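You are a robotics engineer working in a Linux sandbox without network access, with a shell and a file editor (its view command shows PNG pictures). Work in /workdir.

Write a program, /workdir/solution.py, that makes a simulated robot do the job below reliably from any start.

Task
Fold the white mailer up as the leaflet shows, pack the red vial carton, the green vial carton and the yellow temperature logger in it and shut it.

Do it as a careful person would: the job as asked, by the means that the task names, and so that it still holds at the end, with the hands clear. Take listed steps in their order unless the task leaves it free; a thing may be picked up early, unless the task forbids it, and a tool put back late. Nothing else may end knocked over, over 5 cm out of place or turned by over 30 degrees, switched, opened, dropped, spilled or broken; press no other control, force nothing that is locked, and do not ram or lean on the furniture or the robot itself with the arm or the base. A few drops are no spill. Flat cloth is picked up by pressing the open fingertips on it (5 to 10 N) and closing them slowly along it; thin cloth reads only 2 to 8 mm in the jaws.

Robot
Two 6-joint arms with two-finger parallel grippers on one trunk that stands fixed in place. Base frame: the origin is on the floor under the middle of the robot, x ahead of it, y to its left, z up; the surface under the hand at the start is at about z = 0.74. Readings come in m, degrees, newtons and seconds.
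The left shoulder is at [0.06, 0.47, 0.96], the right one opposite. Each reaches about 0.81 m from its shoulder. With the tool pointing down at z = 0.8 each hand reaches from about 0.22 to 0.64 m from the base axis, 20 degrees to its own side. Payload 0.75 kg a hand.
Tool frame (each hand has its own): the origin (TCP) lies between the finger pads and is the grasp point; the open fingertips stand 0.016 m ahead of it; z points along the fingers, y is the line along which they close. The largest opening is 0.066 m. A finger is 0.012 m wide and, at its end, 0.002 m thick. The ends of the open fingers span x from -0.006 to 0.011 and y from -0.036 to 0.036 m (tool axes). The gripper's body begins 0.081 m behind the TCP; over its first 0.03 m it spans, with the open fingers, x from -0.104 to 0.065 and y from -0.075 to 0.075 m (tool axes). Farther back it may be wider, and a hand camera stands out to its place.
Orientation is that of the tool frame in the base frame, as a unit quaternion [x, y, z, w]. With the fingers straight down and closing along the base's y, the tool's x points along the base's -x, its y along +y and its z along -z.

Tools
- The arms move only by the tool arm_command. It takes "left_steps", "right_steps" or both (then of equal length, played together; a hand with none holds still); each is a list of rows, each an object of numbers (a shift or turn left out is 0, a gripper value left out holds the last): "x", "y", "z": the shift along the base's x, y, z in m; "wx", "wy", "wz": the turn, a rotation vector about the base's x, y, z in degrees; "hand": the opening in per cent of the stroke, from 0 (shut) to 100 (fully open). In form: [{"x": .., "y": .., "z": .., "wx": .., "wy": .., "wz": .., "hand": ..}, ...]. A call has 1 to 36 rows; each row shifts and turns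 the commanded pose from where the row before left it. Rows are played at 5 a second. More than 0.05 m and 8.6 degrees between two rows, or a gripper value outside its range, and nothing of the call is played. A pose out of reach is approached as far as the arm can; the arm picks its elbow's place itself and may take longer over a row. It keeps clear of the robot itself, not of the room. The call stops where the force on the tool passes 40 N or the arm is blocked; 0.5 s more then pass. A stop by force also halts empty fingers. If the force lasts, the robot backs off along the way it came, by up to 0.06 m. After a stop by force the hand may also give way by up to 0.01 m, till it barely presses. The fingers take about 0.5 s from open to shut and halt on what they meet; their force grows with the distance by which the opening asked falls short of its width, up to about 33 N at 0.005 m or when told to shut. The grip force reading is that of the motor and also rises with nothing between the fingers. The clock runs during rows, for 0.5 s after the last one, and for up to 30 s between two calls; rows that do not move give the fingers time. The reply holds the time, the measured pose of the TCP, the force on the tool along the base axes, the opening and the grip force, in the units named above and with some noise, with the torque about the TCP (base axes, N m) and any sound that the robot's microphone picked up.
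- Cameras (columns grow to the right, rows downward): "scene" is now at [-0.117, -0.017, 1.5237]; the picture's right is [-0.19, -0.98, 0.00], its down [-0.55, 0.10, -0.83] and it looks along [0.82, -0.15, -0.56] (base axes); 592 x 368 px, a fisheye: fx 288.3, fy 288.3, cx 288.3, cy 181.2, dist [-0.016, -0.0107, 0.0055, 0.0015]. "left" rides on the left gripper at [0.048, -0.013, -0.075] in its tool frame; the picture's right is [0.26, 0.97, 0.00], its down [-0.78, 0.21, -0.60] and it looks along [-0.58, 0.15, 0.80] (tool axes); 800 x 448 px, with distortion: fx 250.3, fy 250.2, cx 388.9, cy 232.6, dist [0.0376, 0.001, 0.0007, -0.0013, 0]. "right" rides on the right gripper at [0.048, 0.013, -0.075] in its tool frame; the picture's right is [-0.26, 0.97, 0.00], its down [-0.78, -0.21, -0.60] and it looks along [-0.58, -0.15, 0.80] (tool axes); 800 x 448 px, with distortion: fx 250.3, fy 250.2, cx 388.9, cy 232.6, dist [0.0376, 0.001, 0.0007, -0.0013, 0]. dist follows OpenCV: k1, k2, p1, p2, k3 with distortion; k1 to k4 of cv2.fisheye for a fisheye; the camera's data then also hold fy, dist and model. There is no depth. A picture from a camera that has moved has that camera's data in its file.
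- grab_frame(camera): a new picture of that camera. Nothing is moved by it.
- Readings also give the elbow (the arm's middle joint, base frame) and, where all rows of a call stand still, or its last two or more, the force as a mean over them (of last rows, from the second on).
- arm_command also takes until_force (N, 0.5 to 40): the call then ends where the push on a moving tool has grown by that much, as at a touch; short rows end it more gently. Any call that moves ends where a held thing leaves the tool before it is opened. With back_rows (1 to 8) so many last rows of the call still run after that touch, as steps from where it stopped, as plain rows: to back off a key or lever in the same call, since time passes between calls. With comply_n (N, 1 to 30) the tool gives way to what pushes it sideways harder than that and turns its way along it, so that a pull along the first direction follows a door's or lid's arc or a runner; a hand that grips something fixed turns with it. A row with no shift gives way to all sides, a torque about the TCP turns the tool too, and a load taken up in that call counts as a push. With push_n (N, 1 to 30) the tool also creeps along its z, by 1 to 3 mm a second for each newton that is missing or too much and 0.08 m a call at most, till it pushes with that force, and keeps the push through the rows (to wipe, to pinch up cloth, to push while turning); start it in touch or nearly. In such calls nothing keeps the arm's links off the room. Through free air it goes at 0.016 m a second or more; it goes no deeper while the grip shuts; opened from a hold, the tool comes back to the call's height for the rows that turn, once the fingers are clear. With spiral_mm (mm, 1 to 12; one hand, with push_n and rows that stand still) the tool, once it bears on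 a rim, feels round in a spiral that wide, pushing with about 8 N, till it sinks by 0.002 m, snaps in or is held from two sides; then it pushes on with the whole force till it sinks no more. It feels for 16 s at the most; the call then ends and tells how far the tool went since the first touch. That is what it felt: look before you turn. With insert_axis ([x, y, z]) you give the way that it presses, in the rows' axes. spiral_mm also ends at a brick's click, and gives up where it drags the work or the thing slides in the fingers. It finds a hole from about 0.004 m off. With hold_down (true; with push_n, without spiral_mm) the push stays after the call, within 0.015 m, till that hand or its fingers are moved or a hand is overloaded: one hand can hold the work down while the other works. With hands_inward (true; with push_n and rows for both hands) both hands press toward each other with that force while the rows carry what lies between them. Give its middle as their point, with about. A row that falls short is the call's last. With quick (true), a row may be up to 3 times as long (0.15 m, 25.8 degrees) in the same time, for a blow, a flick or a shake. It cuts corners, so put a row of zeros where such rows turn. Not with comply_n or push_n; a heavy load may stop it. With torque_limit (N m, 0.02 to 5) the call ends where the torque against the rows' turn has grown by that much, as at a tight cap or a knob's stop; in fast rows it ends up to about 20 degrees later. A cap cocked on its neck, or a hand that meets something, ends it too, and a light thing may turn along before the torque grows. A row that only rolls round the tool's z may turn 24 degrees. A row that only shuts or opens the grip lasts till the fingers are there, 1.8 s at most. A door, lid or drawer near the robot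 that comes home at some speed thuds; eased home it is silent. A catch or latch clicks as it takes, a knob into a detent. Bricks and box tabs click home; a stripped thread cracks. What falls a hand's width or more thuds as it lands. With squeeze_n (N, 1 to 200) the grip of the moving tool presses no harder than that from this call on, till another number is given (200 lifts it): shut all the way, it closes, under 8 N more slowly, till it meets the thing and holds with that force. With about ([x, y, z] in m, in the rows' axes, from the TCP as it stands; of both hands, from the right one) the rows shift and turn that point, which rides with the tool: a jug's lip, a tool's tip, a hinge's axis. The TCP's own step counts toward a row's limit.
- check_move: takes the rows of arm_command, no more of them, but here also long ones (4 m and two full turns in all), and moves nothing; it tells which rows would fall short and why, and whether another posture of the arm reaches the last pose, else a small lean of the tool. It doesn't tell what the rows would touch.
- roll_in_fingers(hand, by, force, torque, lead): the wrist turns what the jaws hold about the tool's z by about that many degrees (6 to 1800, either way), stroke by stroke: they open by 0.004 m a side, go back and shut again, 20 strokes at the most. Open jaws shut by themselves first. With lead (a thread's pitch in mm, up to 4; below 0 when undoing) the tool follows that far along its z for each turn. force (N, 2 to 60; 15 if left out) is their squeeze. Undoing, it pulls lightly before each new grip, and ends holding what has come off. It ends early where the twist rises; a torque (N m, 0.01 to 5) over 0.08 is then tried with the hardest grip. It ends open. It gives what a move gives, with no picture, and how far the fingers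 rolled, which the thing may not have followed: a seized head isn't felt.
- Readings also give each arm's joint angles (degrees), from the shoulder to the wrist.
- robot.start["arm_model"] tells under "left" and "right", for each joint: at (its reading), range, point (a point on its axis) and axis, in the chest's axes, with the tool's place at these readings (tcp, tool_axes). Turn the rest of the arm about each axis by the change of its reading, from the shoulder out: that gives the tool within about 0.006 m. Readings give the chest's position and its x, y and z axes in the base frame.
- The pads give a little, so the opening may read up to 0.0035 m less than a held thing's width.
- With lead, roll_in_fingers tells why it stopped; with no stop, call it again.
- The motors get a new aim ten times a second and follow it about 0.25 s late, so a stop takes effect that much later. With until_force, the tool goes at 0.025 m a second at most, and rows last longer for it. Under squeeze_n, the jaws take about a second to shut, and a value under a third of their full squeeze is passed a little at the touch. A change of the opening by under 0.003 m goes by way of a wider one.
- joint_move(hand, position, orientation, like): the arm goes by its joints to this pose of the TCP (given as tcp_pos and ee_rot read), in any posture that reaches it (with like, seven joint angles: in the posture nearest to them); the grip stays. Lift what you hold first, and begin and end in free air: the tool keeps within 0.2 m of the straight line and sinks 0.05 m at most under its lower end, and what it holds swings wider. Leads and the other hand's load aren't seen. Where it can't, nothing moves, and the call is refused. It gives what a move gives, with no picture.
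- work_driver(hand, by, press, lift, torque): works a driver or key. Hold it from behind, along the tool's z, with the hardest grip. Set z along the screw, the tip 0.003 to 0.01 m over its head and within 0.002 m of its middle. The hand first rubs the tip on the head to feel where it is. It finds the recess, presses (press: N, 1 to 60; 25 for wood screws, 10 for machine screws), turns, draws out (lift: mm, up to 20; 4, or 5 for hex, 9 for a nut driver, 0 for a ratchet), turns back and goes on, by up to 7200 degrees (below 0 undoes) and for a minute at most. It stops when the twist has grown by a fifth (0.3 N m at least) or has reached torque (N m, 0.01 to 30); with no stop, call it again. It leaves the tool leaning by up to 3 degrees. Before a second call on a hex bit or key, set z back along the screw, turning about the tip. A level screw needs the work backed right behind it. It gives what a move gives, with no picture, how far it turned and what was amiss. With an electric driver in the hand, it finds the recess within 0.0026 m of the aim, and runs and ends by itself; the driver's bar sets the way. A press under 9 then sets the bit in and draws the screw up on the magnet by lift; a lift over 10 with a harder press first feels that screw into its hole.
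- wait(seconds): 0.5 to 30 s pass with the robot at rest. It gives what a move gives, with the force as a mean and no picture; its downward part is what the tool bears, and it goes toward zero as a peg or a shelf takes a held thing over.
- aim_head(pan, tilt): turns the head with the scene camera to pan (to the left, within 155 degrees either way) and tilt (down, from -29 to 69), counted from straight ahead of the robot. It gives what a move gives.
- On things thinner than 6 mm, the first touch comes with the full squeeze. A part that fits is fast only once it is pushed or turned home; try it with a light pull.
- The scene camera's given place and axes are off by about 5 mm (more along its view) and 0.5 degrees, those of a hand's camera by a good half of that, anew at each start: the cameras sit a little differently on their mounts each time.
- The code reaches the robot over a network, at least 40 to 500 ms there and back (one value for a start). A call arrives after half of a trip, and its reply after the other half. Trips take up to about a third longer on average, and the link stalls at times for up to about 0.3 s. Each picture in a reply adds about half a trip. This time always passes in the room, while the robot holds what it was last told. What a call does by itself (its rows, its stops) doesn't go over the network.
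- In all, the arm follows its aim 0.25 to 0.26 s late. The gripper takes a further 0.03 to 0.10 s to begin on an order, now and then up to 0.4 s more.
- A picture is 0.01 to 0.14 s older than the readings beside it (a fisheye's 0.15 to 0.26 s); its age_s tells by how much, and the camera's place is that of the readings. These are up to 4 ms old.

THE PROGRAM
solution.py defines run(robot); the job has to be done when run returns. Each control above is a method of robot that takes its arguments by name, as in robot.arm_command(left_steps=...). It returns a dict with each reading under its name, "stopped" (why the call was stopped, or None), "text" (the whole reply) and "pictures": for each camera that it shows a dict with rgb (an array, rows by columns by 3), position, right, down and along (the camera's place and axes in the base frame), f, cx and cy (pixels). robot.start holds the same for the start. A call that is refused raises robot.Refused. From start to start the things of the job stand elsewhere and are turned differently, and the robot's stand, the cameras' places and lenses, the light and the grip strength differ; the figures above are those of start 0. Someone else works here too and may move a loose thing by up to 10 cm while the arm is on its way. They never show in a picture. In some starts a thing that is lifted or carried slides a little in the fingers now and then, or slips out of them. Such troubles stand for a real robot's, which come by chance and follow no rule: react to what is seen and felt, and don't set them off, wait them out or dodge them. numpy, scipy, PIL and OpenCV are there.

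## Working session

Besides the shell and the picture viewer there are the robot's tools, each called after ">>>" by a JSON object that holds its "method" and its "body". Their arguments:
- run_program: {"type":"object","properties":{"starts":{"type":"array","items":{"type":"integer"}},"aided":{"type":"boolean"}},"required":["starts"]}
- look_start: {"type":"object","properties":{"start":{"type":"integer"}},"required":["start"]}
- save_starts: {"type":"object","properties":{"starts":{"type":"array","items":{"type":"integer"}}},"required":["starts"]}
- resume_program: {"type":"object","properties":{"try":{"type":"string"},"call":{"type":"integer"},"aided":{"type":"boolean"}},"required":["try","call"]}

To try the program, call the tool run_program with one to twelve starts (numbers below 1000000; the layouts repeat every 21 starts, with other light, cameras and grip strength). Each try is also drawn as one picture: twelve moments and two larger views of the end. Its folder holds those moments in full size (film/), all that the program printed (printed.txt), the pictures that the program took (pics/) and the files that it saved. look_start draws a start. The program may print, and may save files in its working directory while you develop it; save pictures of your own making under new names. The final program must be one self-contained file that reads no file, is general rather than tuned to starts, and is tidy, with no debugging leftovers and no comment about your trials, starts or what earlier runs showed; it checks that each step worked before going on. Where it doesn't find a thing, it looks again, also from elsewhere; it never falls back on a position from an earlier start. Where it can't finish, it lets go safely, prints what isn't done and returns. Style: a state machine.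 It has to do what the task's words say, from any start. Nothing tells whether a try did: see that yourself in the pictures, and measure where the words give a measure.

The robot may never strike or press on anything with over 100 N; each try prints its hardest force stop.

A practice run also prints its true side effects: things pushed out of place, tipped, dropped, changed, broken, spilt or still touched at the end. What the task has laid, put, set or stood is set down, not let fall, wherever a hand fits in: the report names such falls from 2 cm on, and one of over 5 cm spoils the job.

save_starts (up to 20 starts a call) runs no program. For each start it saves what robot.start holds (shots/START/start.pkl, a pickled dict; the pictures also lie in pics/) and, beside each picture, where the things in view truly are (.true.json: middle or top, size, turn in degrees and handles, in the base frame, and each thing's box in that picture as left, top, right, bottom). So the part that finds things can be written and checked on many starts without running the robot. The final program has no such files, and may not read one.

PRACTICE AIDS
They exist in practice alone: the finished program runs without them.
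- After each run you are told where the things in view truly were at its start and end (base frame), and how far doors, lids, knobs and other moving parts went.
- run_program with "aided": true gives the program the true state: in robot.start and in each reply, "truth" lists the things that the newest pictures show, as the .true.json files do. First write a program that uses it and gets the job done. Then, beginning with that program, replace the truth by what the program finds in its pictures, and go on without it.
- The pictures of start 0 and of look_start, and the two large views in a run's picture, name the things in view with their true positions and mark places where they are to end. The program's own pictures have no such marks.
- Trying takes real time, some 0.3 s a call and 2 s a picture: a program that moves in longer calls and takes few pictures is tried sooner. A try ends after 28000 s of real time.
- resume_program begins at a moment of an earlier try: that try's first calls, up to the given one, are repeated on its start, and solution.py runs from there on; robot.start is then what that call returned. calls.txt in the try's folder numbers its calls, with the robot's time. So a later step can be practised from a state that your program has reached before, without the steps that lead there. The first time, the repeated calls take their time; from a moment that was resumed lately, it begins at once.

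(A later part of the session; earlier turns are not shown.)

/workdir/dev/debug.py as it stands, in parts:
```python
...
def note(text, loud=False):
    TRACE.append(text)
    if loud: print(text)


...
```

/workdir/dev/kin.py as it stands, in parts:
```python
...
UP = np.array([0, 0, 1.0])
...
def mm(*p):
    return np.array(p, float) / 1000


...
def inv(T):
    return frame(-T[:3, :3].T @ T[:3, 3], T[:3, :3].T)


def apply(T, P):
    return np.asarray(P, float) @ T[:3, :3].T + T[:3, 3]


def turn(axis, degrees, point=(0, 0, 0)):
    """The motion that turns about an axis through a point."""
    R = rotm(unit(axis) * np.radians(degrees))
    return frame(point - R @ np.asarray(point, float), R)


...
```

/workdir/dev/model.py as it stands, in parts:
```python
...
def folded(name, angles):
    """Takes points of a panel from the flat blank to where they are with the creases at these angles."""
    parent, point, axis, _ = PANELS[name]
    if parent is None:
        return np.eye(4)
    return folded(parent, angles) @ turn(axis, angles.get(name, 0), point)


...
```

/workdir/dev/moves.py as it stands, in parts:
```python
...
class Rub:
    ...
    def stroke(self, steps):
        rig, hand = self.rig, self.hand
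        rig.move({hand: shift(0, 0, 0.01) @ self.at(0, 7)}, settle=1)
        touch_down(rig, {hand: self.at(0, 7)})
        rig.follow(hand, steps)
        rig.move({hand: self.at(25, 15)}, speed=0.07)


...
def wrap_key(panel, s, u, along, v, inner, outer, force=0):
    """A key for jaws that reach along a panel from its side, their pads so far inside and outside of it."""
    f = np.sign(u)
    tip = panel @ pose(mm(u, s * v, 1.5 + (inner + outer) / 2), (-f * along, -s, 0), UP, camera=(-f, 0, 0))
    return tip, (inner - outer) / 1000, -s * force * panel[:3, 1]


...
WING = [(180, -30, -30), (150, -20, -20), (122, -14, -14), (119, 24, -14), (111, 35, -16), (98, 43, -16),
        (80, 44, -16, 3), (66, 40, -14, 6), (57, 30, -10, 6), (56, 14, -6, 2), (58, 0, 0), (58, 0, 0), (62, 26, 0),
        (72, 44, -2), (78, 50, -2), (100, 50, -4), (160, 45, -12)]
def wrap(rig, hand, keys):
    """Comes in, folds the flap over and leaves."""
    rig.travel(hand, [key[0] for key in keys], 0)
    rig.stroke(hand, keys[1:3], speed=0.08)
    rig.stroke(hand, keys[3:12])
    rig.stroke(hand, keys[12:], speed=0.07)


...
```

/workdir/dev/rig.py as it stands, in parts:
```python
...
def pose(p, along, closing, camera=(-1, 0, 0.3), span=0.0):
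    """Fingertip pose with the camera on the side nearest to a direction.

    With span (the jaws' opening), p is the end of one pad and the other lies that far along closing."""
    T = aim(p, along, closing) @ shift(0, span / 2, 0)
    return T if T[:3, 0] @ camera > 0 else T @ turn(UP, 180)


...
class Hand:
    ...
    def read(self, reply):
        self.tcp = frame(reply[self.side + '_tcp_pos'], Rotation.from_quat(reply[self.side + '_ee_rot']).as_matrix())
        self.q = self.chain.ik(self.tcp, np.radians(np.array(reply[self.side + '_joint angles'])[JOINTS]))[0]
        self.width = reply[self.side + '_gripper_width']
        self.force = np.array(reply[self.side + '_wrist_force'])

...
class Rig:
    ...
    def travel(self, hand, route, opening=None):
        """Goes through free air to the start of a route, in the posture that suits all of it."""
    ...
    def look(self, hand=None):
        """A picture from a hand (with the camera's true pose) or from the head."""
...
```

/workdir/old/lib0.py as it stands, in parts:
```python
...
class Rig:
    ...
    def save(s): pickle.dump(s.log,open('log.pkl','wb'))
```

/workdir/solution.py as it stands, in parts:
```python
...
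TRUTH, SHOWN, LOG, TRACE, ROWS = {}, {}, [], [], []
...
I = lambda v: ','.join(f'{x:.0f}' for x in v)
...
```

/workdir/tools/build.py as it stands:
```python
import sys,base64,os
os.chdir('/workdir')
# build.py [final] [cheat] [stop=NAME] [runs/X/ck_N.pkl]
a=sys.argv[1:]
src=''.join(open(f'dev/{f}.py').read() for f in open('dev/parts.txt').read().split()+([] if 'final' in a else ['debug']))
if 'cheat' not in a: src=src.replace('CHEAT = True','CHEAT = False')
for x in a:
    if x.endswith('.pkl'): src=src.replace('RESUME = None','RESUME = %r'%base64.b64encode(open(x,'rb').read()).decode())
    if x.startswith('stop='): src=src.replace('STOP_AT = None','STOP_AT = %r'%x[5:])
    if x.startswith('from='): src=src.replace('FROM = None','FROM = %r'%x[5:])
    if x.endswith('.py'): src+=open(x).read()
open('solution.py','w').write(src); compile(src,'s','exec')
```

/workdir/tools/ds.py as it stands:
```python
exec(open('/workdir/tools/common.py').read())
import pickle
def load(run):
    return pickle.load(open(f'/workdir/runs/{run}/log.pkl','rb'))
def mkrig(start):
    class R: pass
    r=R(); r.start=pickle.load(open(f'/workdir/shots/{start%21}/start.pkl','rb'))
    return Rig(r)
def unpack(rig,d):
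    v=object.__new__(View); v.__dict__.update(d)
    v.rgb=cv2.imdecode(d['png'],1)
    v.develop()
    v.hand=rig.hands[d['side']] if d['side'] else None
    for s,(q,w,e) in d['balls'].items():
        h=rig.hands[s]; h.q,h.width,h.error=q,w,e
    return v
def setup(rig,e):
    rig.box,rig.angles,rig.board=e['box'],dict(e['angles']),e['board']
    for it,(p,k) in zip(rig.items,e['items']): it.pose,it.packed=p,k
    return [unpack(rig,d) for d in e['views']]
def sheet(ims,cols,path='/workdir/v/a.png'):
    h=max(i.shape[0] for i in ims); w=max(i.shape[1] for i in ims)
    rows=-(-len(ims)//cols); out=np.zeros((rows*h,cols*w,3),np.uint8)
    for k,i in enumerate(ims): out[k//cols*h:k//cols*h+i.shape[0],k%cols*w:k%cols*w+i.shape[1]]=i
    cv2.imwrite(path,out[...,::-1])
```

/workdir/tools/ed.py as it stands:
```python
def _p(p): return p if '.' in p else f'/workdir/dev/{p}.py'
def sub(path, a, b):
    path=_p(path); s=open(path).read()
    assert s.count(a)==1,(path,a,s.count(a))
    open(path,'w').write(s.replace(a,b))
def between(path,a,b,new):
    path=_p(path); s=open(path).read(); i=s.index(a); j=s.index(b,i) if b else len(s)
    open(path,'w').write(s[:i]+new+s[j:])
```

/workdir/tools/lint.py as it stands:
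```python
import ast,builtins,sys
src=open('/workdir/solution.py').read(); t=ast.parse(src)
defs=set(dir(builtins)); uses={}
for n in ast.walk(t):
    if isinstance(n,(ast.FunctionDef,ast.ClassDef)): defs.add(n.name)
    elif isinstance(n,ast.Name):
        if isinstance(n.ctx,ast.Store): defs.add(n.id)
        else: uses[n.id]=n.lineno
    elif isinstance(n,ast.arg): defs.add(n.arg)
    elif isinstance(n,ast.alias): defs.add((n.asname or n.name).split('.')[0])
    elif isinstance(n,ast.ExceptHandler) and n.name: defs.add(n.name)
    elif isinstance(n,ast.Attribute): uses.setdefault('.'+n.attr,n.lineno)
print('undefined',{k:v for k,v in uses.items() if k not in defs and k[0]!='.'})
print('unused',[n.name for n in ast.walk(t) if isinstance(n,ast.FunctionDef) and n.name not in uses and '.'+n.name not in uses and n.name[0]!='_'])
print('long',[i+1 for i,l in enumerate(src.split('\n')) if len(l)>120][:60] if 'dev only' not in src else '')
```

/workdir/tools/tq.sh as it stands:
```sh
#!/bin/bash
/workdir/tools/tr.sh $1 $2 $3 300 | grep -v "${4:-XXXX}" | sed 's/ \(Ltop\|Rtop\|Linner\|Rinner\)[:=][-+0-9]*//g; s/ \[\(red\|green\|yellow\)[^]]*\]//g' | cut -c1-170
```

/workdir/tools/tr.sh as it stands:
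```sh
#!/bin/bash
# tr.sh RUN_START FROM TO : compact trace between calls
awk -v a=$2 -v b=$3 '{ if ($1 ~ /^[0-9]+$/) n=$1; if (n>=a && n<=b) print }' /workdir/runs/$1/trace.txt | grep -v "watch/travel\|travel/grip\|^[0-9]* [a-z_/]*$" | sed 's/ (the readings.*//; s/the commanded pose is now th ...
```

```bash
cd /workdir; tools/tq.sh 125_start132 18 40 "watch" | head -30; echo; tools/tq.sh 125_start136 622 668 "watch\|travel" | grep -v "hold/\|settle"| head -40; echo; tools/tq.sh 125_start138 622 634 "watch\|travel" | head; grep -n "wing" dev/model.py
```

```text
== back wall @19 t27
21 bring/travel L -45,79,46 off 42,-114,-95 F -5,8,6 w0.2
23 bring/travel R 38,-81,47 off -75,107,-93 F -5,-6,5 w0.0
  #0 q0.92 box 287,-40,-27 moved 0,0,0  ERR 5,4,-0.6 
27 bring/slide L -40,76,12 off -1,1,-1 F -6,8,6 w0.2 R 40,-76,11 off 1,-1,-2 F -4,-5,6 w0.0
28 slide/settle L -40,75,12 off -1,-1,-1 F -7,9,6 w0.2 R 40,-73,13 off 1,2,-0 F -5,-2,5 w0.0
29 slide/touch_down L -38,75,8 off 1,-0,-1 F -4,6,5 w0.2 R 40,-76,8 off 2,0,-1 F -6,-5,6 w0.0
30 slide/touch_down L -38,75,6 off 1,-0,1 F -6,9,9 w0.2 R 41,-76,4 off 2,-0,-1 F -5,-5,6 w0.0
31 slide/touch_down L -37,74,6 off 2,-1,4 F -6,11,13 w0.2 R 41,-74,3 off 2,1,1 F -7,-8,11 w0.0
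32 slide/touch_down L -37,74,6 off 2,-1,4 F -7,10,13 w0.2 R 41,-73,3 off 2,3,4 F -10,-13,20 w0.0
33 bring/slide L -37,74,6 off 2,-1,2 F 3,-6,3 w0.2 R 41,-73,6 off 2,3,2 F 3,7,3 w0.0
<34> bring/slide stopped in row 6 (right hand): the force on the tool passed its limit at 40 N
34 bring/slide L -28,79,6 off -7,-2,2 F 2,-2,0 w0.2 R 64,-57,10 off -34,-17,6 F 3,2,-0 w0.0 [white 298,-42,1,-112,0]
!! stopped in row 6 (right hand): the force on the tool passed its limit at 40 N
== back wall @34 t42
35 back_off/resume R 64,-58,10 off -0,-0,-0 F 2,3,1 w0.0
36 back_off/resume L -28,79,6 off -0,-0,0 F -2,3,2 w0.2 R 64,-58,9 off 0,-0,-0 F -1,-1,1 w0.0
37 back_off/grip L -26,76,10 off 2,-2,4 F 0,-2,3 w13.6 R 64,-57,9 off 0,0,-0 F 0,0,1 w0.0 [white 298,-40,1,-113,0]
38 recover/back_off L -42,118,63 off -0,1,-3 F 8,-9,-7 w13.9 [white 298,-36,2,-113,0]
39 recover/back_off L -44,118,92 off -2,1,-4 F -2,0,-8 w13.9
40 back_off/grip R 64,-56,11 off -0,2,1 F -0,-0,2 w13.5

625 fold_wing/wrap R 105,-123,87 off -2,-1,-6 F -1,-1,-6 w0.3
626 fold_wing/wrap L -10,6,6 off -1,0,1 F 1,-1,14 w21.9 R 98,-58,101 off 0,-0,-3 F -11,-2,4 w5.0 Rwing=172
627 fold_wing/wrap R 87,-162,112 off 1,-2,-4 F 12,4,-8 w55.6 Rwing=91
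  #46 q0.95 box 363,-12,-0 moved 1,1,1 Rwing=103 lid=-48 ERR 5,-5,-0.5
== left wing @631 t962
632 release/leave_inside L -11,6,6 off -1,0,-1 F 4,-6,-3 w21.9
633 leave_inside/let_go L -11,6,6 off -1,0,-1 F 8,-9,-4 w21.9
634 leave_inside/let_go L -11,32,116 off -1,2,-9 F 1,-3,-7 w21.9
  #47 q0.93 box 363,-12,-1 moved 0,1,-0  ERR 5,-5,-0.5 Rwing:+12
  #48 q0.92 box 366,-9,-0 moved 3,3,0  ERR 5,-4,0.2
659 fold_wing/wrap L 104,122,83 off -3,0,-9 F -4,2,-5 w0.0
660 fold_wing/wrap L 98,59,99 off -1,1,-4 F -14,6,5 w0.0 R -12,-13,6 off 1,-5,1 F 1,1,14 w21.8 [white 360,-9,1,-90,0] lid=-28
661 fold_wing/wrap L 87,161,108 off -1,1,-8 F 13,-4,-10 w55.1 R -14,-12,6 off -1,-4,1 F -2,1,15 w22.0 [white 357,-7,1,-87,0]
  #49 q0.91 box 362,-11,3 moved -4,-2,3 Lwing=3 lid=-33 ERR 5,-4,-0.0
!! the left wing panel stands at 3 degrees
== left wing @666 t1017
667 back_off/resume L 17,260,208 off -1,0,-1 F -2,1,-2 w66.0
668 back_off/resume L 17,260,208 off -1,0,-1 F -1,0,-3 w66.0

  #44 q0.94 box 362,-13,-1 moved -1,0,-0 tuck=54 lid=-49 ERR 4,-2,0.4
628 fold_wing/wrap L -10,6,6 off -1,-0,1 F 1,-3,15 w21.6 R 106,-123,84 off -2,-1,-8 F -2,-1,-6 w0.0
629 fold_wing/wrap L -4,12,6 off 4,6,1 F 3,0,18 w21.5 R 98,-59,99 off -1,-1,-4 F -11,-5,6 w0.0 [white 365,-2,1,-84,0] Rwing=30 lid=-36
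630 fold_wing/wrap L -15,5,6 off -7,-1,1 F -3,-2,18 w21.6 R 89,-160,110 off 1,0,-6 F 11,3,-8 w55.7 [white 354,-10,1,-92,0] back=86
  #45 q0.93 box 359,-11,-1 moved -3,2,-0 Rwing=32 lid=-31 ERR 5,-1,0.3 back:+4 lid:-7
!! the right wing panel stands at 32 degrees
== right wing @634 t1012
31:                ('wing', 'lid', 82, [(120, 82), (125, 98), (135, 111), (148, 124), (164, 135.5), (196, 135.5),
```

View /workdir/runs/125_start138/film.png

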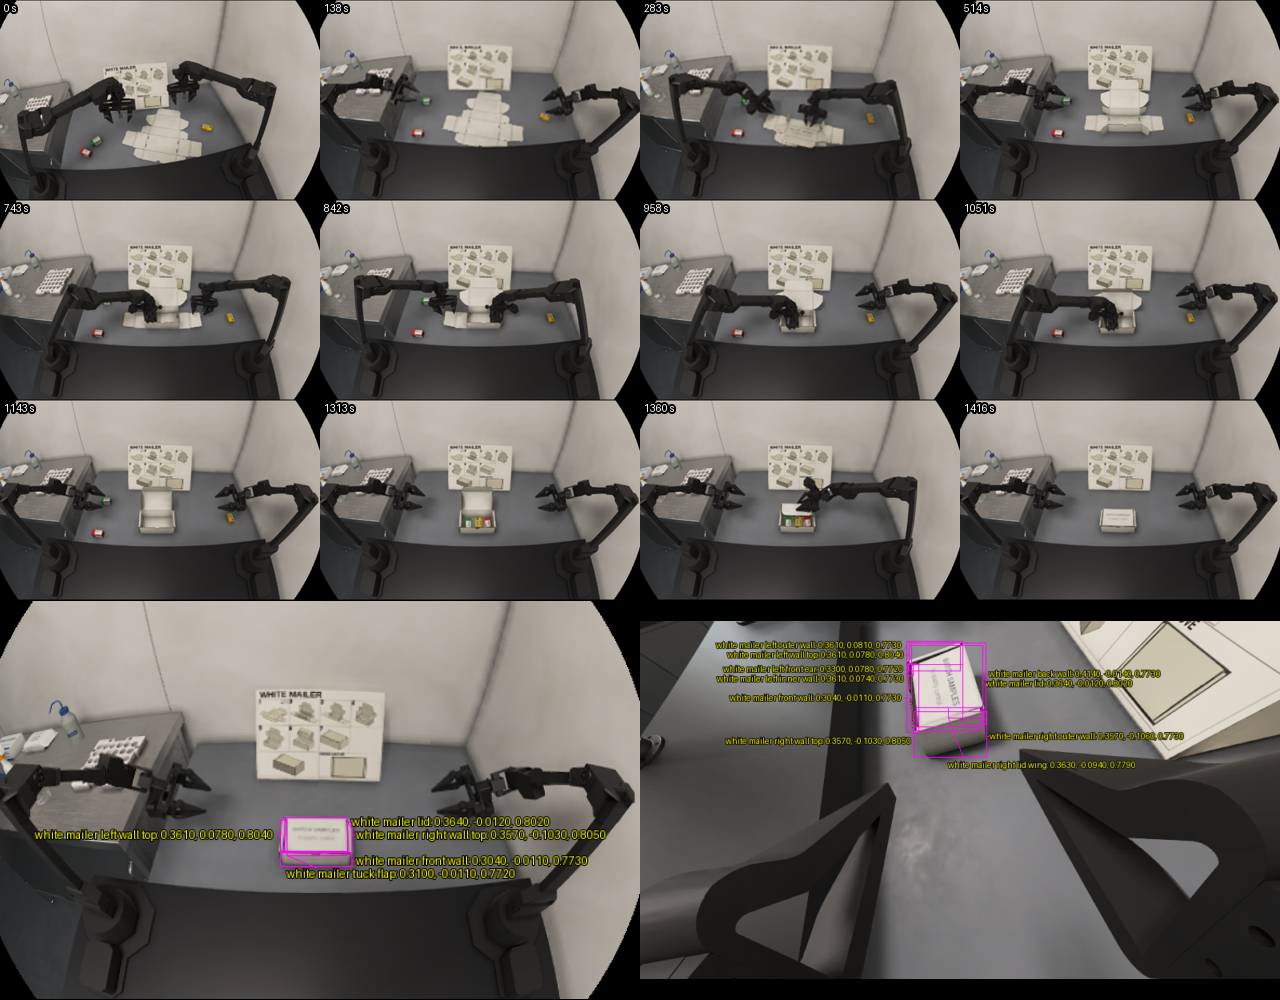

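```bash
cd /workdir; awk '/    def stroke/,/    def grip/' dev/rig.py | head -50; cat dev/debug.py | head -90; awk '/^def slide/,/^def rub_ear/' dev/moves.py
```

```text
    def stroke(self, hand, keys, speed=0.04, spin=30):
        """Takes one hand through (fingertip pose, opening, push) keys, all three changing together."""
        rows, last, told = [], (hand.aimed, hand.opening, hand.push), hand.opening
        for key in keys:
            d, angle = gap(last[0], key[0])
            count = max(1, round(5 * max((d + abs(key[1] - last[1]) / 2) / speed, angle / spin)))
            for t in np.arange(1, count + 1) / count:
                q, miss = hand.joints_for(blend(last[0], key[0], t), hand.goal)
                if miss > 0.003:
                    raise Trouble(f'the {hand.side} hand cannot reach {np.round(key[0][:3, 3], 3)}')
                hand.push = (1 - t) * np.array(last[2], float) + t * np.array(key[2], float)
                rows.append(hand.row_along(q))
                width = (1 - t) * last[1] + t * key[1]
                if abs(width - told) > 0.0032 or (width == 0 < told):
                    rows[-1]['hand'], told = percent(width), width
            last = key
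        hand.opening = told
        self.play({hand: rows})

    def settle(self, hands, tries=2, within=0.001):
        """Corrects for what the friction has left between goal and reading."""
        for _ in range(tries):
            rows = {}
            for hand in hands:
                off = gap(hand.tip, hand.aimed)
                if off[0] > within or off[1] > 1.0:
                    e = hand.goal - hand.q
                    edge = np.where(e > 0, np.maximum(LEAD[1], hand.lead), np.minimum(LEAD[0], hand.lead))
                    near = np.abs(edge - hand.lead) < np.radians(0.25)
                    lead = np.where(near, hand.lead + e, edge)
                    lead = np.where(np.abs(e) < np.radians(0.07), hand.lead, lead)
                    rows[hand] = [hand.row_to(hand.goal, np.clip(lead, LEAD[0] - 0.015, LEAD[1] + 0.015)), {}]
            if not rows:
                return
            self.play(rows)

    def grip(self, widths, **options):


# ================================================================ dev only
import pickle, base64, io, sys as _sys, time as _time, traceback as _tb
np.set_printoptions(suppress=True, precision=1, linewidth=200)
RESUME = None
CHEAT = True
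STOP_AT = None
FROM = None
MOST = 6
TROUBLES = []
NAMES = {'front wall': 'front', 'back wall': 'back', 'lid': 'lid', 'tuck flap': 'tuck'}
CENTRES = {'floor': (0, 0), 'front': (-0.0855, 0), 'back': (0.0855, 0), 'lid': (0.170, 0)}
for s_, n_ in ((1, 'left'), (-1, 'right')):
    NAMES.update({n_ + ' ' + a: n_ + ' ' + b for a, b in (('front ear', 'front ear'), ('back ear', 'back ear'), ('outer wall', 'outer'), ('wall top', 'top'), ('inner wall', 'inner'), ('lid wing', 'wing'))})
    CENTRES.update({n_ + ' outer': (0, s_ * 0.1247), n_ + ' top': (0, s_ * 0.1597), n_ + ' inner': (0, s_ * 0.1935)})
TRUTH, SHOWN, LOG, TRACE, ROWS = {}, {}, [], [], []
short = lambda n: n.replace('left ', 'L').replace('right ', 'R').replace('front ear', 'fe').replace('back ear', 'be')
I = lambda v: ','.join(f'{x:.0f}' for x in v)


def true_state(since):
    T = {n: t for n, t in TRUTH.items() if t['n'] > since}
    ang = {NAMES[n]: t['now'] for n, t in T.items() if 'now' in t and n in NAMES}
    A, Bp = [], []
    known = lambda m: m == 'floor' or (m in ang and known(PANELS[m][0]))
    for n, t in T.items():
        m = 'floor' if n == 'white mailer' else NAMES.get(n)
        if m in CENTRES and 'centre' in t and known(m):
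            A.append(apply(folded(m, ang), np.r_[CENTRES[m], 0.0015])[:2]); Bp.append(t['centre'][:2])
    M = T.get('white mailer')
    if M:
        for du in (-0.05, 0.05): A.append((du, 0)); Bp.append(apply(on_table(*M['centre'][:2], M['yaw'] + 90), (du, 0, 0))[:2])
    if len(A) < 2: return None, ang
    A, Bp = np.array(A), np.array(Bp)
    a, b = A - A.mean(0), Bp - Bp.mean(0)
    yaw = np.degrees(np.arctan2((a[:, 0] * b[:, 1] - a[:, 1] * b[:, 0]).sum(), (a * b).sum()))
    return on_table(*(Bp.mean(0) - turn(UP, yaw)[:2, :2] @ A.mean(0)), yaw), ang


def where():
    f, names = _sys._getframe(2), []
    while f:
        if f.f_code.co_name not in ('g', 'play', 'move', 'stroke', 'follow', 'command', 'jump', 'go', 'work', 'run', '<module>', '_run_code', '_run_module_as_main', '<listcomp>'): names.append(f.f_code.co_name)
        f = f.f_back
    return '/'.join(names[:2][::-1])


class Counted:
    def __init__(s, robot): s._r = robot; s.n = 0; s.start = robot.start; s.Refused = robot.Refused; s.rig = None
    def __getattr__(s, k):
        f = getattr(s._r, k)
        def g(**kw):
            s.n += 1
            r = f(**kw)
            s.where = where()
            for t in r.get('truth') or []: TRUTH[t['name'].replace('white mailer ', '')] = dict(t, n=s.n)
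            odd = [l for l in r['text'].split('\n') if not l.startswith(('time:', 'left_', 'right_', 'chest ', 'head pan', 'taken', 'left joints allow', 'right joints allow', 'truth', 'stops so far'))]
            if odd: note(f'<{s.n}> {s.where} ' + ' / '.join(odd)[:300])
            return r
        return g


def note(text, loud=False):
    TRACE.append(text)
    if loud: print(text)


_take, _look, _row_to, _track, _sight_item, _calibrate, _place_across, _Trouble = Rig.take, Rig.look, Hand.row_to, track, sight_item, calibrate, place_across, Trouble.__init__
def take(rig, reply):
    _take(rig, reply)
    n, s = rig.robot.n, ''
    for h in rig.hands.values():
        if rig.box is not None and np.abs(SHOWN.get(h.side, 0) - h.q).max() > 0.003:
            SHOWN[h.side] = h.q
            s += f" {h.side[0].upper()} {I((inv(rig.box) @ h.tip)[:3, 3] * 1e3)} off {I((inv(rig.box) @ h.tip - inv(rig.box) @ h.aimed)[:3, 3] * 1e3)} F {I(h.force)} w{h.width * 1e3:.1f}"
    for name, t in TRUTH.items():
        if t['n'] == n:
            if 'now' in t and name in NAMES and abs(SHOWN.get(name, 0) - t['now']) >= 1.5:
                SHOWN[name] = t['now']; s += f" {short(NAMES[name])}={t['now']:.0f}"
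            elif 'now' not in t and name not in ('inside', 'leaflet') and 'centre' in t:
                v = np.r_[np.array(t['centre']) * 1e3 - (0, 0, 740), t.get('yaw', 0), t.get('tilt', 0) or 0]
                d = np.abs(SHOWN.get(name, v + 5) - v)
                if d.max() > 1.9:
                    SHOWN[name] = v; s += f" [{name.split()[0]} {I(v)}]"
    note(f'{n} {rig.robot.where}{s}')
    return reply
def look(rig, hand=None):
    view = _look(rig, hand)
    view.n, view.balls = rig.robot.n, {s: (h.q, h.width, h.error) for s, h in rig.hands.items()}
def slide(rig, goal, holds, drive):
    """Presses both hands, which hover over their holds, on the card and slides the mailer to a goal."""
    start, push = rig.box, {}
    rig.move({h: at(start, 13) for h, at in holds.items()}, speed=0.07, settle=1)
    touch_down(rig, {h: at(start, 5) for h, at in holds.items()})
    rig.move({h: at(start, 4) for h, at in holds.items()}, speed=0.003, push={h: -7 * UP for h in holds})
    for hand, at in holds.items():
        way = unit((at(goal, 0) - at(start, 0))[:3, 3] + 1e-6)
        digging = max(0, way @ hand.tip[:3, 2])      # a finger that is pushed the way it points presses harder
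        push[hand] = drive * way - max(0, 7 - 9 * digging - max(0, hand.force[2] - 19) / 2) * UP
    rig.move({h: at(goal, 4) for h, at in holds.items()}, speed=0.04, push=push)
    rig.box = goal
    rig.move({h: shift(0, 0, 0.003) @ h.tip for h in holds})
    rig.move({h: at(goal, 50) for h, at in holds.items()}, speed=0.1)


# ---------------------------------------------------------------- lifting a flat flap

class Rub:
    """One pad rubbing up the edge of a flat flap, which friction takes along."""

    def __init__(self, rig, hand, u, v, length):
        self.rig, self.hand, self.length = rig, hand, length
        self.hinge, self.out = mm(u, hand.sign * v, 0.6), np.array([0, hand.sign, 0.0])

    def ray(self, degrees):
        return np.cos(np.radians(degrees)) * self.out + np.sin(np.radians(degrees)) * UP

    def at(self, degrees, beyond):
        p = self.hinge + (self.length + beyond) / 1000 * self.ray(degrees)
        return self.rig.box @ pose(p, -0.15 * self.out - UP, UP - self.out, (-1, 0, 0), STROKE)

    def load(self, degrees, lift):
        return self.rig.box[:3, :3] @ (lift * min(1, degrees / 10) * self.ray(degrees + 90) - 7 * self.ray(degrees))

    def come(self):
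        self.rig.travel(self.hand, [shift(0, 0, 0.09) @ self.at(0, 20), self.at(0, 0), self.at(50, 0)], STROKE)

    def stroke(self, steps):
        rig, hand = self.rig, self.hand
        rig.move({hand: shift(0, 0, 0.01) @ self.at(0, 7)}, settle=1)
        touch_down(rig, {hand: self.at(0, 7)})
        rig.follow(hand, steps)
        rig.move({hand: self.at(25, 15)}, speed=0.07)


def rub_ear(rig, wall, hand):
```

```bash
cd /workdir; cat > t/wing1.py <<'E'
def fold_wing(rig, hand):
    lid = rig.box @ folded('lid', {'back': 90, 'lid': rig.angles['lid']})
    keys = [wrap_key(lid, hand.sign, 176, 0.32, *key) for key in WING]
    rig.travel(hand, [key[0] for key in keys], 0)
    rig.stroke(hand, keys[1:3], speed=0.08)
    for k in range(3, 10):
        rig.stroke(hand, keys[k:k + 1])
        note(f'key {WING[k]} in lid {I((inv(lid) @ hand.tip)[:3, 3] * 1e3)}')
        rig.look(hand)
    raise Stop
E
python3 tools/build.py runs/125_start136/ck_631.pkl t/wing1.py
```

```text
(no output)
```

>>> {"method": "resume_program", "body": {"try": "125_start136", "call": 631, "aided": true}}

```text
start 136: the program ran to its end; ended at 1014 s after 41 calls; force stops 0; side effects: mailer is still touched; mailer left dust is still touched; picture: runs/126_start136/film.png
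truly, at the start (base frame, m): white mailer middle [0.295, -0.059, 0.741], turned -104.0 degrees; red vial carton middle [0.304, 0.249, 0.756], turned -121.0 degrees; white mailer inside top [0.299, -0.06, 0.743], turned -104.0 degrees; green vial carton middle [0.417, 0.26, 0.756], turned -78.0 degrees; yellow temperature logger middle [0.429, -0.432, 0.749], turned -84.0 degrees; white mailer right back ear middle [0.348, -0.19, 0.741], turned to 0.0 degrees (shut 90.0, open 0.0); white mailer right outer wall middle [0.264, -0.18, 0.741], turned to -0.0 degrees (shut 90.0, open 0.0); white mailer back wall middle [0.378, -0.08, 0.741], turned to -0.0 degrees (shut 90.0, open 0.0); white mailer right wall top middle [0.255, -0.214, 0.741], turned to 0.0 degrees (shut 90.0, open 0.0); white mailer left front ear middle [0.241, 0.072, 0.741], turned to -0.0 degrees (shut 90.0, open 0.0); white mailer right lid wing middle [0.433, -0.203, 0.741], turned to 0.0 degrees (shut 90.0, open 0.0); white mailer left outer wall middle [0.326, 0.062, 0.741], turned to -0.0 degrees (shut 90.0, open 0.0); white mailer left wall top middle [0.334, 0.096, 0.741], turned to 0.0 degrees (shut 90.0, open 0.0); white mailer right inner wall middle [0.247, -0.247, 0.741], turned to 0.0 degrees (shut 90.0, open 0.0); white mailer lid middle [0.459, -0.101, 0.741], turned to -0.0 degrees (shut 90.0, open 0.0); white mailer left inner wall middle [0.343, 0.129, 0.741], turned to 0.0 degrees (shut 90.0, open 0.0)
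truly, at the end (base frame, m): white mailer middle [0.359, -0.007, 0.741], turned -90.0 degrees; red vial carton middle [0.259, 0.313, 0.756], turned -180.0 degrees; white mailer inside top [0.363, -0.007, 0.743], turned -90.0 degrees; green vial carton middle [0.51, 0.33, 0.756], turned -90.0 degrees; yellow temperature logger middle [0.422, -0.461, 0.749], turned 180.0 degrees; white mailer front wall middle [0.305, -0.008, 0.773], turned to 89.7 degrees (shut 90.0, open 0.0); white mailer left lid wing middle [0.429, 0.098, 0.856], turned to 13.0 degrees (shut 90.0, open 0.0); white mailer back wall middle [0.416, -0.007, 0.773], turned to 84.7 degrees (shut 90.0, open 0.0); white mailer right inner wall middle [0.359, -0.094, 0.774], turned to 95.0 degrees (shut 90.0, open 0.0); white mailer lid middle [0.435, -0.007, 0.854], turned to -12.3 degrees (shut 90.0, open 0.0); white mailer right front ear middle [0.329, -0.098, 0.772], turned to 89.5 degrees (shut 90.0, open 0.0); white mailer left inner wall middle [0.358, 0.079, 0.774], turned to 97.4 degrees (shut 90.0, open 0.0); white mailer tuck flap middle [0.433, -0.007, 0.926], turned to 56.0 degrees (shut 90.0, open 0.0); white mailer left wall top middle [0.358, 0.083, 0.805], turned to 81.9 degrees (shut 90.0, open 0.0); leaflet middle [0.709, -0.12, 0.873], turned -88.0 degrees
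truly, parts that move: white mailer right back ear turns from 90 (shut) to 0 (open) degrees: 0 at the start, -76.8 to 172 on the way, 89.5 at the end; white mailer right outer wall turns from 90 (shut) to 0 (open) degrees: -0 at the start, -2.8 to 90.4 on the way, 89.6 at the end; white mailer back wall turns from 90 (shut) to 0 (open) degrees: -0 at the start, -0.1 to 162.4 on the way, 84.7 at the end; white mailer right wall top turns from 90 (shut) to 0 (open) degrees: 0 at the start, -0.2 to 98.1 on the way, 84.3 at the end; white mailer left front ear turns from 90 (shut) to 0 (open) degrees: -0 at the start, -77.9 to 172 on the way, 89.5 at the end; white mailer right lid wing turns from 90 (shut) to 0 (open) degrees: 0 at the start, -1.1 to 172 on the way, 90.6 at the end; white mailer left outer wall turns from 90 (shut) to 0 (open) degrees: -0 at the start, -0.1 to 90.4 on the way, 89.6 at the end; white mailer left wall top turns from 90 (shut) to 0 (open) degrees: 0 at the start, -0.1 to 98.5 on the way, 81.9 at the end
END left wing 672 Rbe=90 Router=90 back=85 Rtop=84 Lfe=90 Rwing=91 Louter=90 Ltop=82 Rinner=95 lid=-12 Linner=97 front=90 Lbe=90 Lwing=13 Rfe=90 tuck=56 cpu 2
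```

```bash
cd /workdir; tools/tq.sh 126_start136 655 680 "watch" | tail -18; grep "^key" runs/126_start136/trace.txt; ls runs/126_start136/pics | tail -8; python3 - <<'E'
from PIL import Image; import glob
f=sorted(glob.glob('/workdir/runs/126_start136/pics/*left.png'))[-7:][:6]
W=Image.new('RGB',(1600,1344))
for i,p in enumerate(f): W.paste(Image.open(p),(800*(i%2),448*(i//2)))
W.save('/workdir/v/a.png'); print(f)
E
```

```text
656 fold_wing/travel L 118,182,313 off 121,-76,114 F -14,3,-1 w0.1 R -10,-9,6 off 2,-1,1 F 1,4,11 w21.8
657 fold_wing/travel L 118,181,79 off 0,-0,-235 F 4,0,2 w0.1
658 crease_lid/fold_wing L 105,123,81 off -3,1,-11 F -2,2,-6 w0.1
659 crease_lid/fold_wing L 94,119,96 off -2,0,-11 F 15,-3,-11 w37.7 Lwing=17
key (119, 24, -14) in lid 167,119,-1
661 crease_lid/fold_wing L 93,113,100 off 0,2,-10 F 15,-2,-11 w50.3 Lwing=19
key (111, 35, -16) in lid 169,113,3
663 crease_lid/fold_wing L 92,104,101 off 2,6,-12 F -0,6,-8 w58.5 [white 360,-6,1,-90,0] Lwing=24
key (98, 43, -16) in lid 170,104,5
665 crease_lid/fold_wing L 98,86,110 off 8,6,-4 F -9,12,4 w58.9 R -11,-11,6 off 1,-3,1 F -1,2,16 w21.3 lid=-15 Lwing=19
key (80, 44, -16, 3) in lid 179,86,8
667 crease_lid/fold_wing L 96,65,114 off 5,-1,1 F -9,13,5 w52.9 back=84 lid=-4 Lwing=16
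key (66, 40, -14, 6) in lid 181,65,12
669 crease_lid/fold_wing L 93,53,112 off 1,-4,2 F -11,9,6 w39.1
key (57, 30, -10, 6) in lid 178,53,12
671 crease_lid/fold_wing L 94,53,103 off -2,-3,-3 F -14,5,6 w20.1 lid=-12 Lwing=13
key (56, 14, -6, 2) in lid 173,53,5
key (119, 24, -14) in lid 167,119,-1
key (111, 35, -16) in lid 169,113,3
key (98, 43, -16) in lid 170,104,5
key (80, 44, -16, 3) in lid 179,86,8
key (66, 40, -14, 6) in lid 181,65,12
key (57, 30, -10, 6) in lid 178,53,12
key (56, 14, -6, 2) in lid 173,53,5
724_left.json
724_left.png
726_left.json
726_left.png
728_left.json
728_left.png
730_left.json
730_left.png
['/workdir/runs/126_start136/pics/718_left.png', '/workdir/runs/126_start136/pics/720_left.png', '/workdir/runs/126_start136/pics/722_left.png', '/workdir/runs/126_start136/pics/724_left.png', '/workdir/runs/126_start136/pics/726_left.png', '/workdir/runs/126_start136/pics/728_left.png']
```

View /workdir/v/a.png

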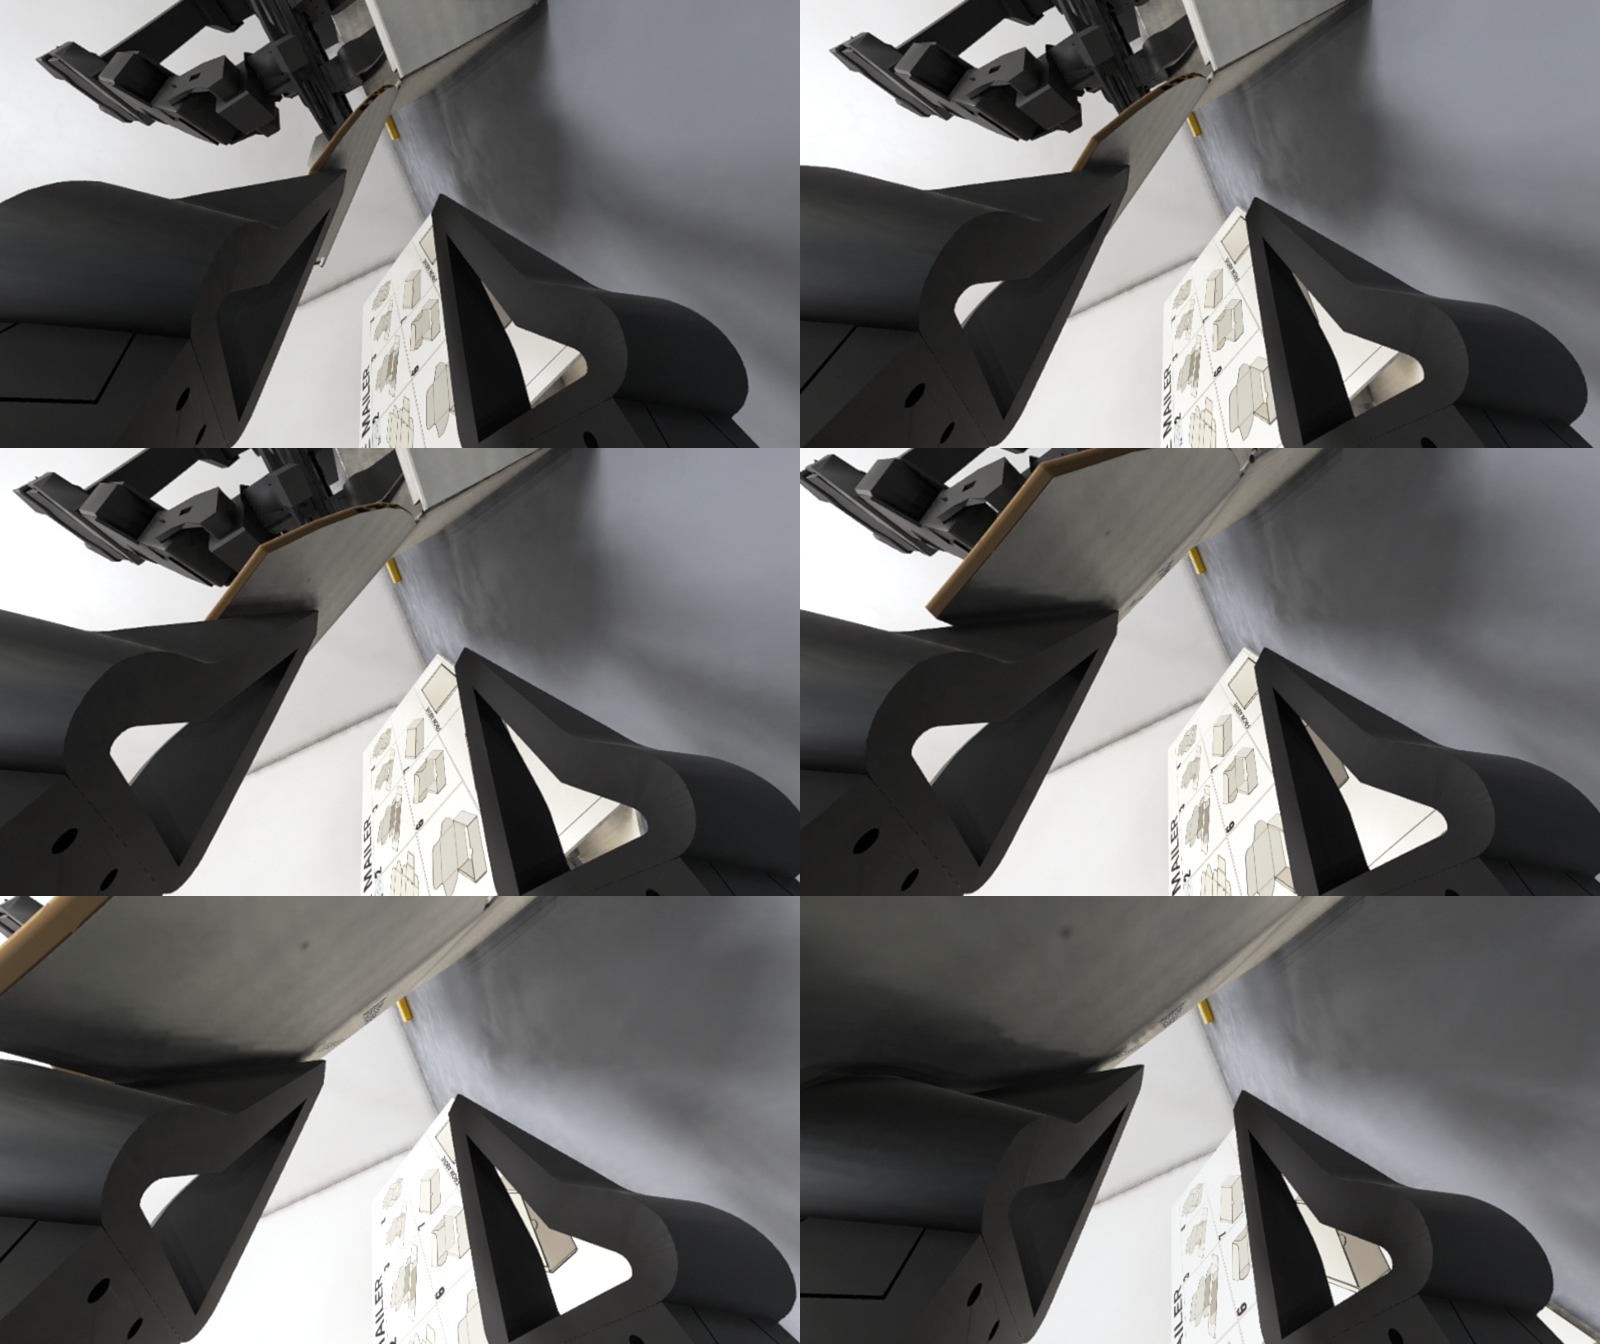

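```bash
cd /workdir; cat > t/wing2.py <<'E'
TILTS = [0, 0, 10, 20, 25, 25, 14, 4] + [0] * 9
def tilted(panel, s, key, raw, degrees):
    pivot = apply(panel, mm(176, s * raw[0], 1.5 + raw[1]))
    return (turn(panel[:3, 0], s * degrees, pivot) @ key[0], *key[1:])
def fold_wing(rig, hand):
    lid = rig.box @ folded('lid', {'back': 90, 'lid': rig.angles['lid']})
    keys = [tilted(lid, hand.sign, wrap_key(lid, hand.sign, 176, 0.32, *key), key, t) for key, t in zip(WING, TILTS)]
    note(f'along {(inv(lid) @ keys[4][0])[:3, 2] * 100}')
    rig.travel(hand, [key[0] for key in keys], 0)
    rig.stroke(hand, keys[1:3], speed=0.08)
    for k in range(3, 12):
        rig.stroke(hand, keys[k:k + 1])
        rig.look()
        note(f'key {WING[k]} in lid {I((inv(lid) @ hand.tip)[:3, 3] * 1e3)} lid {TRUTH["lid"]["now"]} back {TRUTH["back wall"]["now"]} wing {TRUTH[hand.side + " lid wing"]["now"]}', True)
    raise Stop
E
python3 tools/build.py runs/125_start136/ck_631.pkl t/wing2.py
```

```text
(no output)
```

>>> {"method": "resume_program", "body": {"try": "125_start136", "call": 631, "aided": true}}

```text
start 136: the program ran to its end; ended at 1019 s after 46 calls; force stops 0; side effects: mailer is still touched; mailer lid is still touched; mailer left dust is still touched; picture: runs/127_start136/film.png
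truly, at the start (base frame, m): white mailer middle [0.295, -0.059, 0.741], turned -104.0 degrees; red vial carton middle [0.304, 0.249, 0.756], turned -121.0 degrees; white mailer inside top [0.299, -0.06, 0.743], turned -104.0 degrees; green vial carton middle [0.417, 0.26, 0.756], turned -78.0 degrees; yellow temperature logger middle [0.429, -0.432, 0.749], turned -84.0 degrees; white mailer right back ear middle [0.348, -0.19, 0.741], turned to 0.0 degrees (shut 90.0, open 0.0); white mailer right outer wall middle [0.264, -0.18, 0.741], turned to -0.0 degrees (shut 90.0, open 0.0); white mailer back wall middle [0.378, -0.08, 0.741], turned to -0.0 degrees (shut 90.0, open 0.0); white mailer right wall top middle [0.255, -0.214, 0.741], turned to 0.0 degrees (shut 90.0, open 0.0); white mailer left front ear middle [0.241, 0.072, 0.741], turned to -0.0 degrees (shut 90.0, open 0.0); white mailer right lid wing middle [0.433, -0.203, 0.741], turned to 0.0 degrees (shut 90.0, open 0.0); white mailer left outer wall middle [0.326, 0.062, 0.741], turned to -0.0 degrees (shut 90.0, open 0.0); white mailer left wall top middle [0.334, 0.096, 0.741], turned to 0.0 degrees (shut 90.0, open 0.0); white mailer right inner wall middle [0.247, -0.247, 0.741], turned to 0.0 degrees (shut 90.0, open 0.0); white mailer lid middle [0.459, -0.101, 0.741], turned to -0.0 degrees (shut 90.0, open 0.0); white mailer left inner wall middle [0.343, 0.129, 0.741], turned to 0.0 degrees (shut 90.0, open 0.0)
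truly, at the end (base frame, m): white mailer middle [0.36, -0.007, 0.741], turned -91.0 degrees; red vial carton middle [0.259, 0.313, 0.756], turned -180.0 degrees; white mailer inside top [0.364, -0.007, 0.743], turned -91.0 degrees; green vial carton middle [0.51, 0.33, 0.756], turned -90.0 degrees; yellow temperature logger middle [0.422, -0.461, 0.749], turned 180.0 degrees; white mailer left lid wing middle [0.455, 0.05, 0.84], turned to 172.0 degrees (shut 90.0, open 0.0); white mailer front wall middle [0.305, -0.007, 0.773], turned to 89.7 degrees (shut 90.0, open 0.0); white mailer lid middle [0.456, -0.009, 0.837], turned to -50.0 degrees (shut 90.0, open 0.0); white mailer back wall middle [0.414, -0.008, 0.773], turned to 88.7 degrees (shut 90.0, open 0.0); white mailer right inner wall middle [0.358, -0.094, 0.774], turned to 95.0 degrees (shut 90.0, open 0.0); white mailer right front ear middle [0.328, -0.097, 0.772], turned to 89.5 degrees (shut 90.0, open 0.0); white mailer right back ear middle [0.389, -0.098, 0.772], turned to 89.5 degrees (shut 90.0, open 0.0); white mailer tuck flap middle [0.494, -0.009, 0.898], turned to 56.0 degrees (shut 90.0, open 0.0); white mailer left inner wall middle [0.361, 0.079, 0.774], turned to 97.4 degrees (shut 90.0, open 0.0); white mailer left wall top middle [0.361, 0.083, 0.805], turned to 81.9 degrees (shut 90.0, open 0.0); white mailer left outer wall middle [0.361, 0.086, 0.773], turned to 89.6 degrees (shut 90.0, open 0.0)
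truly, parts that move: white mailer right back ear turns from 90 (shut) to 0 (open) degrees: 0 at the start, 0 to 89.5 on the way, 89.5 at the end; white mailer right outer wall turns from 90 (shut) to 0 (open) degrees: -0 at the start, -0 to 89.6 on the way, 89.6 at the end; white mailer back wall turns from 90 (shut) to 0 (open) degrees: -0 at the start, -0 to 88.7 on the way, 88.7 at the end; white mailer right wall top turns from 90 (shut) to 0 (open) degrees: 0 at the start, 0 to 84.3 on the way, 84.3 at the end; white mailer left front ear turns from 90 (shut) to 0 (open) degrees: -0 at the start, -0 to 89.5 on the way, 89.5 at the end; white mailer right lid wing turns from 90 (shut) to 0 (open) degrees: 0 at the start, 0 to 90.6 on the way, 90.6 at the end; white mailer left outer wall turns from 90 (shut) to 0 (open) degrees: -0 at the start, -0 to 89.6 on the way, 89.6 at the end; white mailer left wall top turns from 90 (shut) to 0 (open) degrees: 0 at the start, 0 to 81.9 on the way, 81.9 at the end
key (119, 24, -14) in lid 168,127,1 lid -46.6 back 88.7 wing 21.2
key (111, 35, -16) in lid 169,124,6 lid -46.6 back 88.7 wing 38.3
key (98, 43, -16) in lid 170,115,10 lid -46.6 back 88.7 wing 54.9
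key (80, 44, -16, 3) in lid 176,86,17 lid -32.0 back 88.7 wing 100.6
key (66, 40, -14, 6) in lid 175,61,18 lid -38.1 back 88.7 wing 128.7
key (57, 30, -10, 6) in lid 173,49,15 lid -51.1 back 88.7 wing 135.6
key (56, 14, -6, 2) in lid 173,53,7 lid -54.4 back 88.7 wing 149.9
key (58, 0, 0) in lid 173,53,5 lid -50.0 back 88.7 wing 172.0
key (58, 0, 0) in lid 173,53,5 lid -50.0 back 88.7 wing 172.0
END left wing 677 Rbe=90 Router=90 back=89 Rtop=84 Lfe=90 Rwing=91 Louter=90 Ltop=82 Rinner=95 lid=-50 Linner=97 front=90 Lbe=90 Lwing=172 Rfe=90 tuck=56 cpu 2
```

```bash
cd /workdir; cat > /tmp/e.py <<'E'
exec(open('/workdir/tools/ed.py').read())
between('moves','def wrap_key(','# distance from the crease of the wall','''def wrap_key(panel, s, u, along, v, inner, outer, force=0, tilt=0):
    """A key for jaws that reach along a panel from its side, their pads so far inside and outside of it."""
    f = np.sign(u)
    tip = pose(mm(u, s * v, 1.5 + (inner + outer) / 2), (-f * along, -s, 0), UP, camera=(-f, 0, 0))
    tip = panel @ turn((1, 0, 0), s * tilt, mm(u, s * v, 1.5 + inner)) @ tip
    return tip, (inner - outer) / 1000, -s * force * panel[:3, 1]


''')
between('moves','# v, inner pad, outer pad and push\nWING','def wrap(','''# v, inner pad, outer pad, push and tilt: the tilted finger's back drives the wing inward, or the lid would give way
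WING = [(180, -30, -30), (150, -20, -20), (121, -14, -14, 0, 10), (117, 24, -14, 0, 20), (109, 34, -16, 0, 25),
        (97, 41, -16, 0, 25), (80, 42, -16, 3, 14), (66, 40, -14, 6, 4), (57, 30, -10, 6), (56, 14, -6, 2), (58, 0, 0),
        (58, 0, 0), (62, 26, 0), (72, 44, -2), (78, 50, -2), (100, 50, -4), (160, 45, -12)]


''')
E
python3 /tmp/e.py; python3 tools/build.py; python3 tools/lint.py; timeout 100 python3 tools/dry.py 3 | tail -3; python3 tools/build.py runs/125_start136/ck_631.pkl "stop=red carton"
```

```text
undefined {}
unused ['persistent_id', 'reducer_override', 'persistent_load']
long 
3 19s 695 r>0.28,0.33,-90 g>0.52,0.33,-90 y>0.28,-0.41,-90
```

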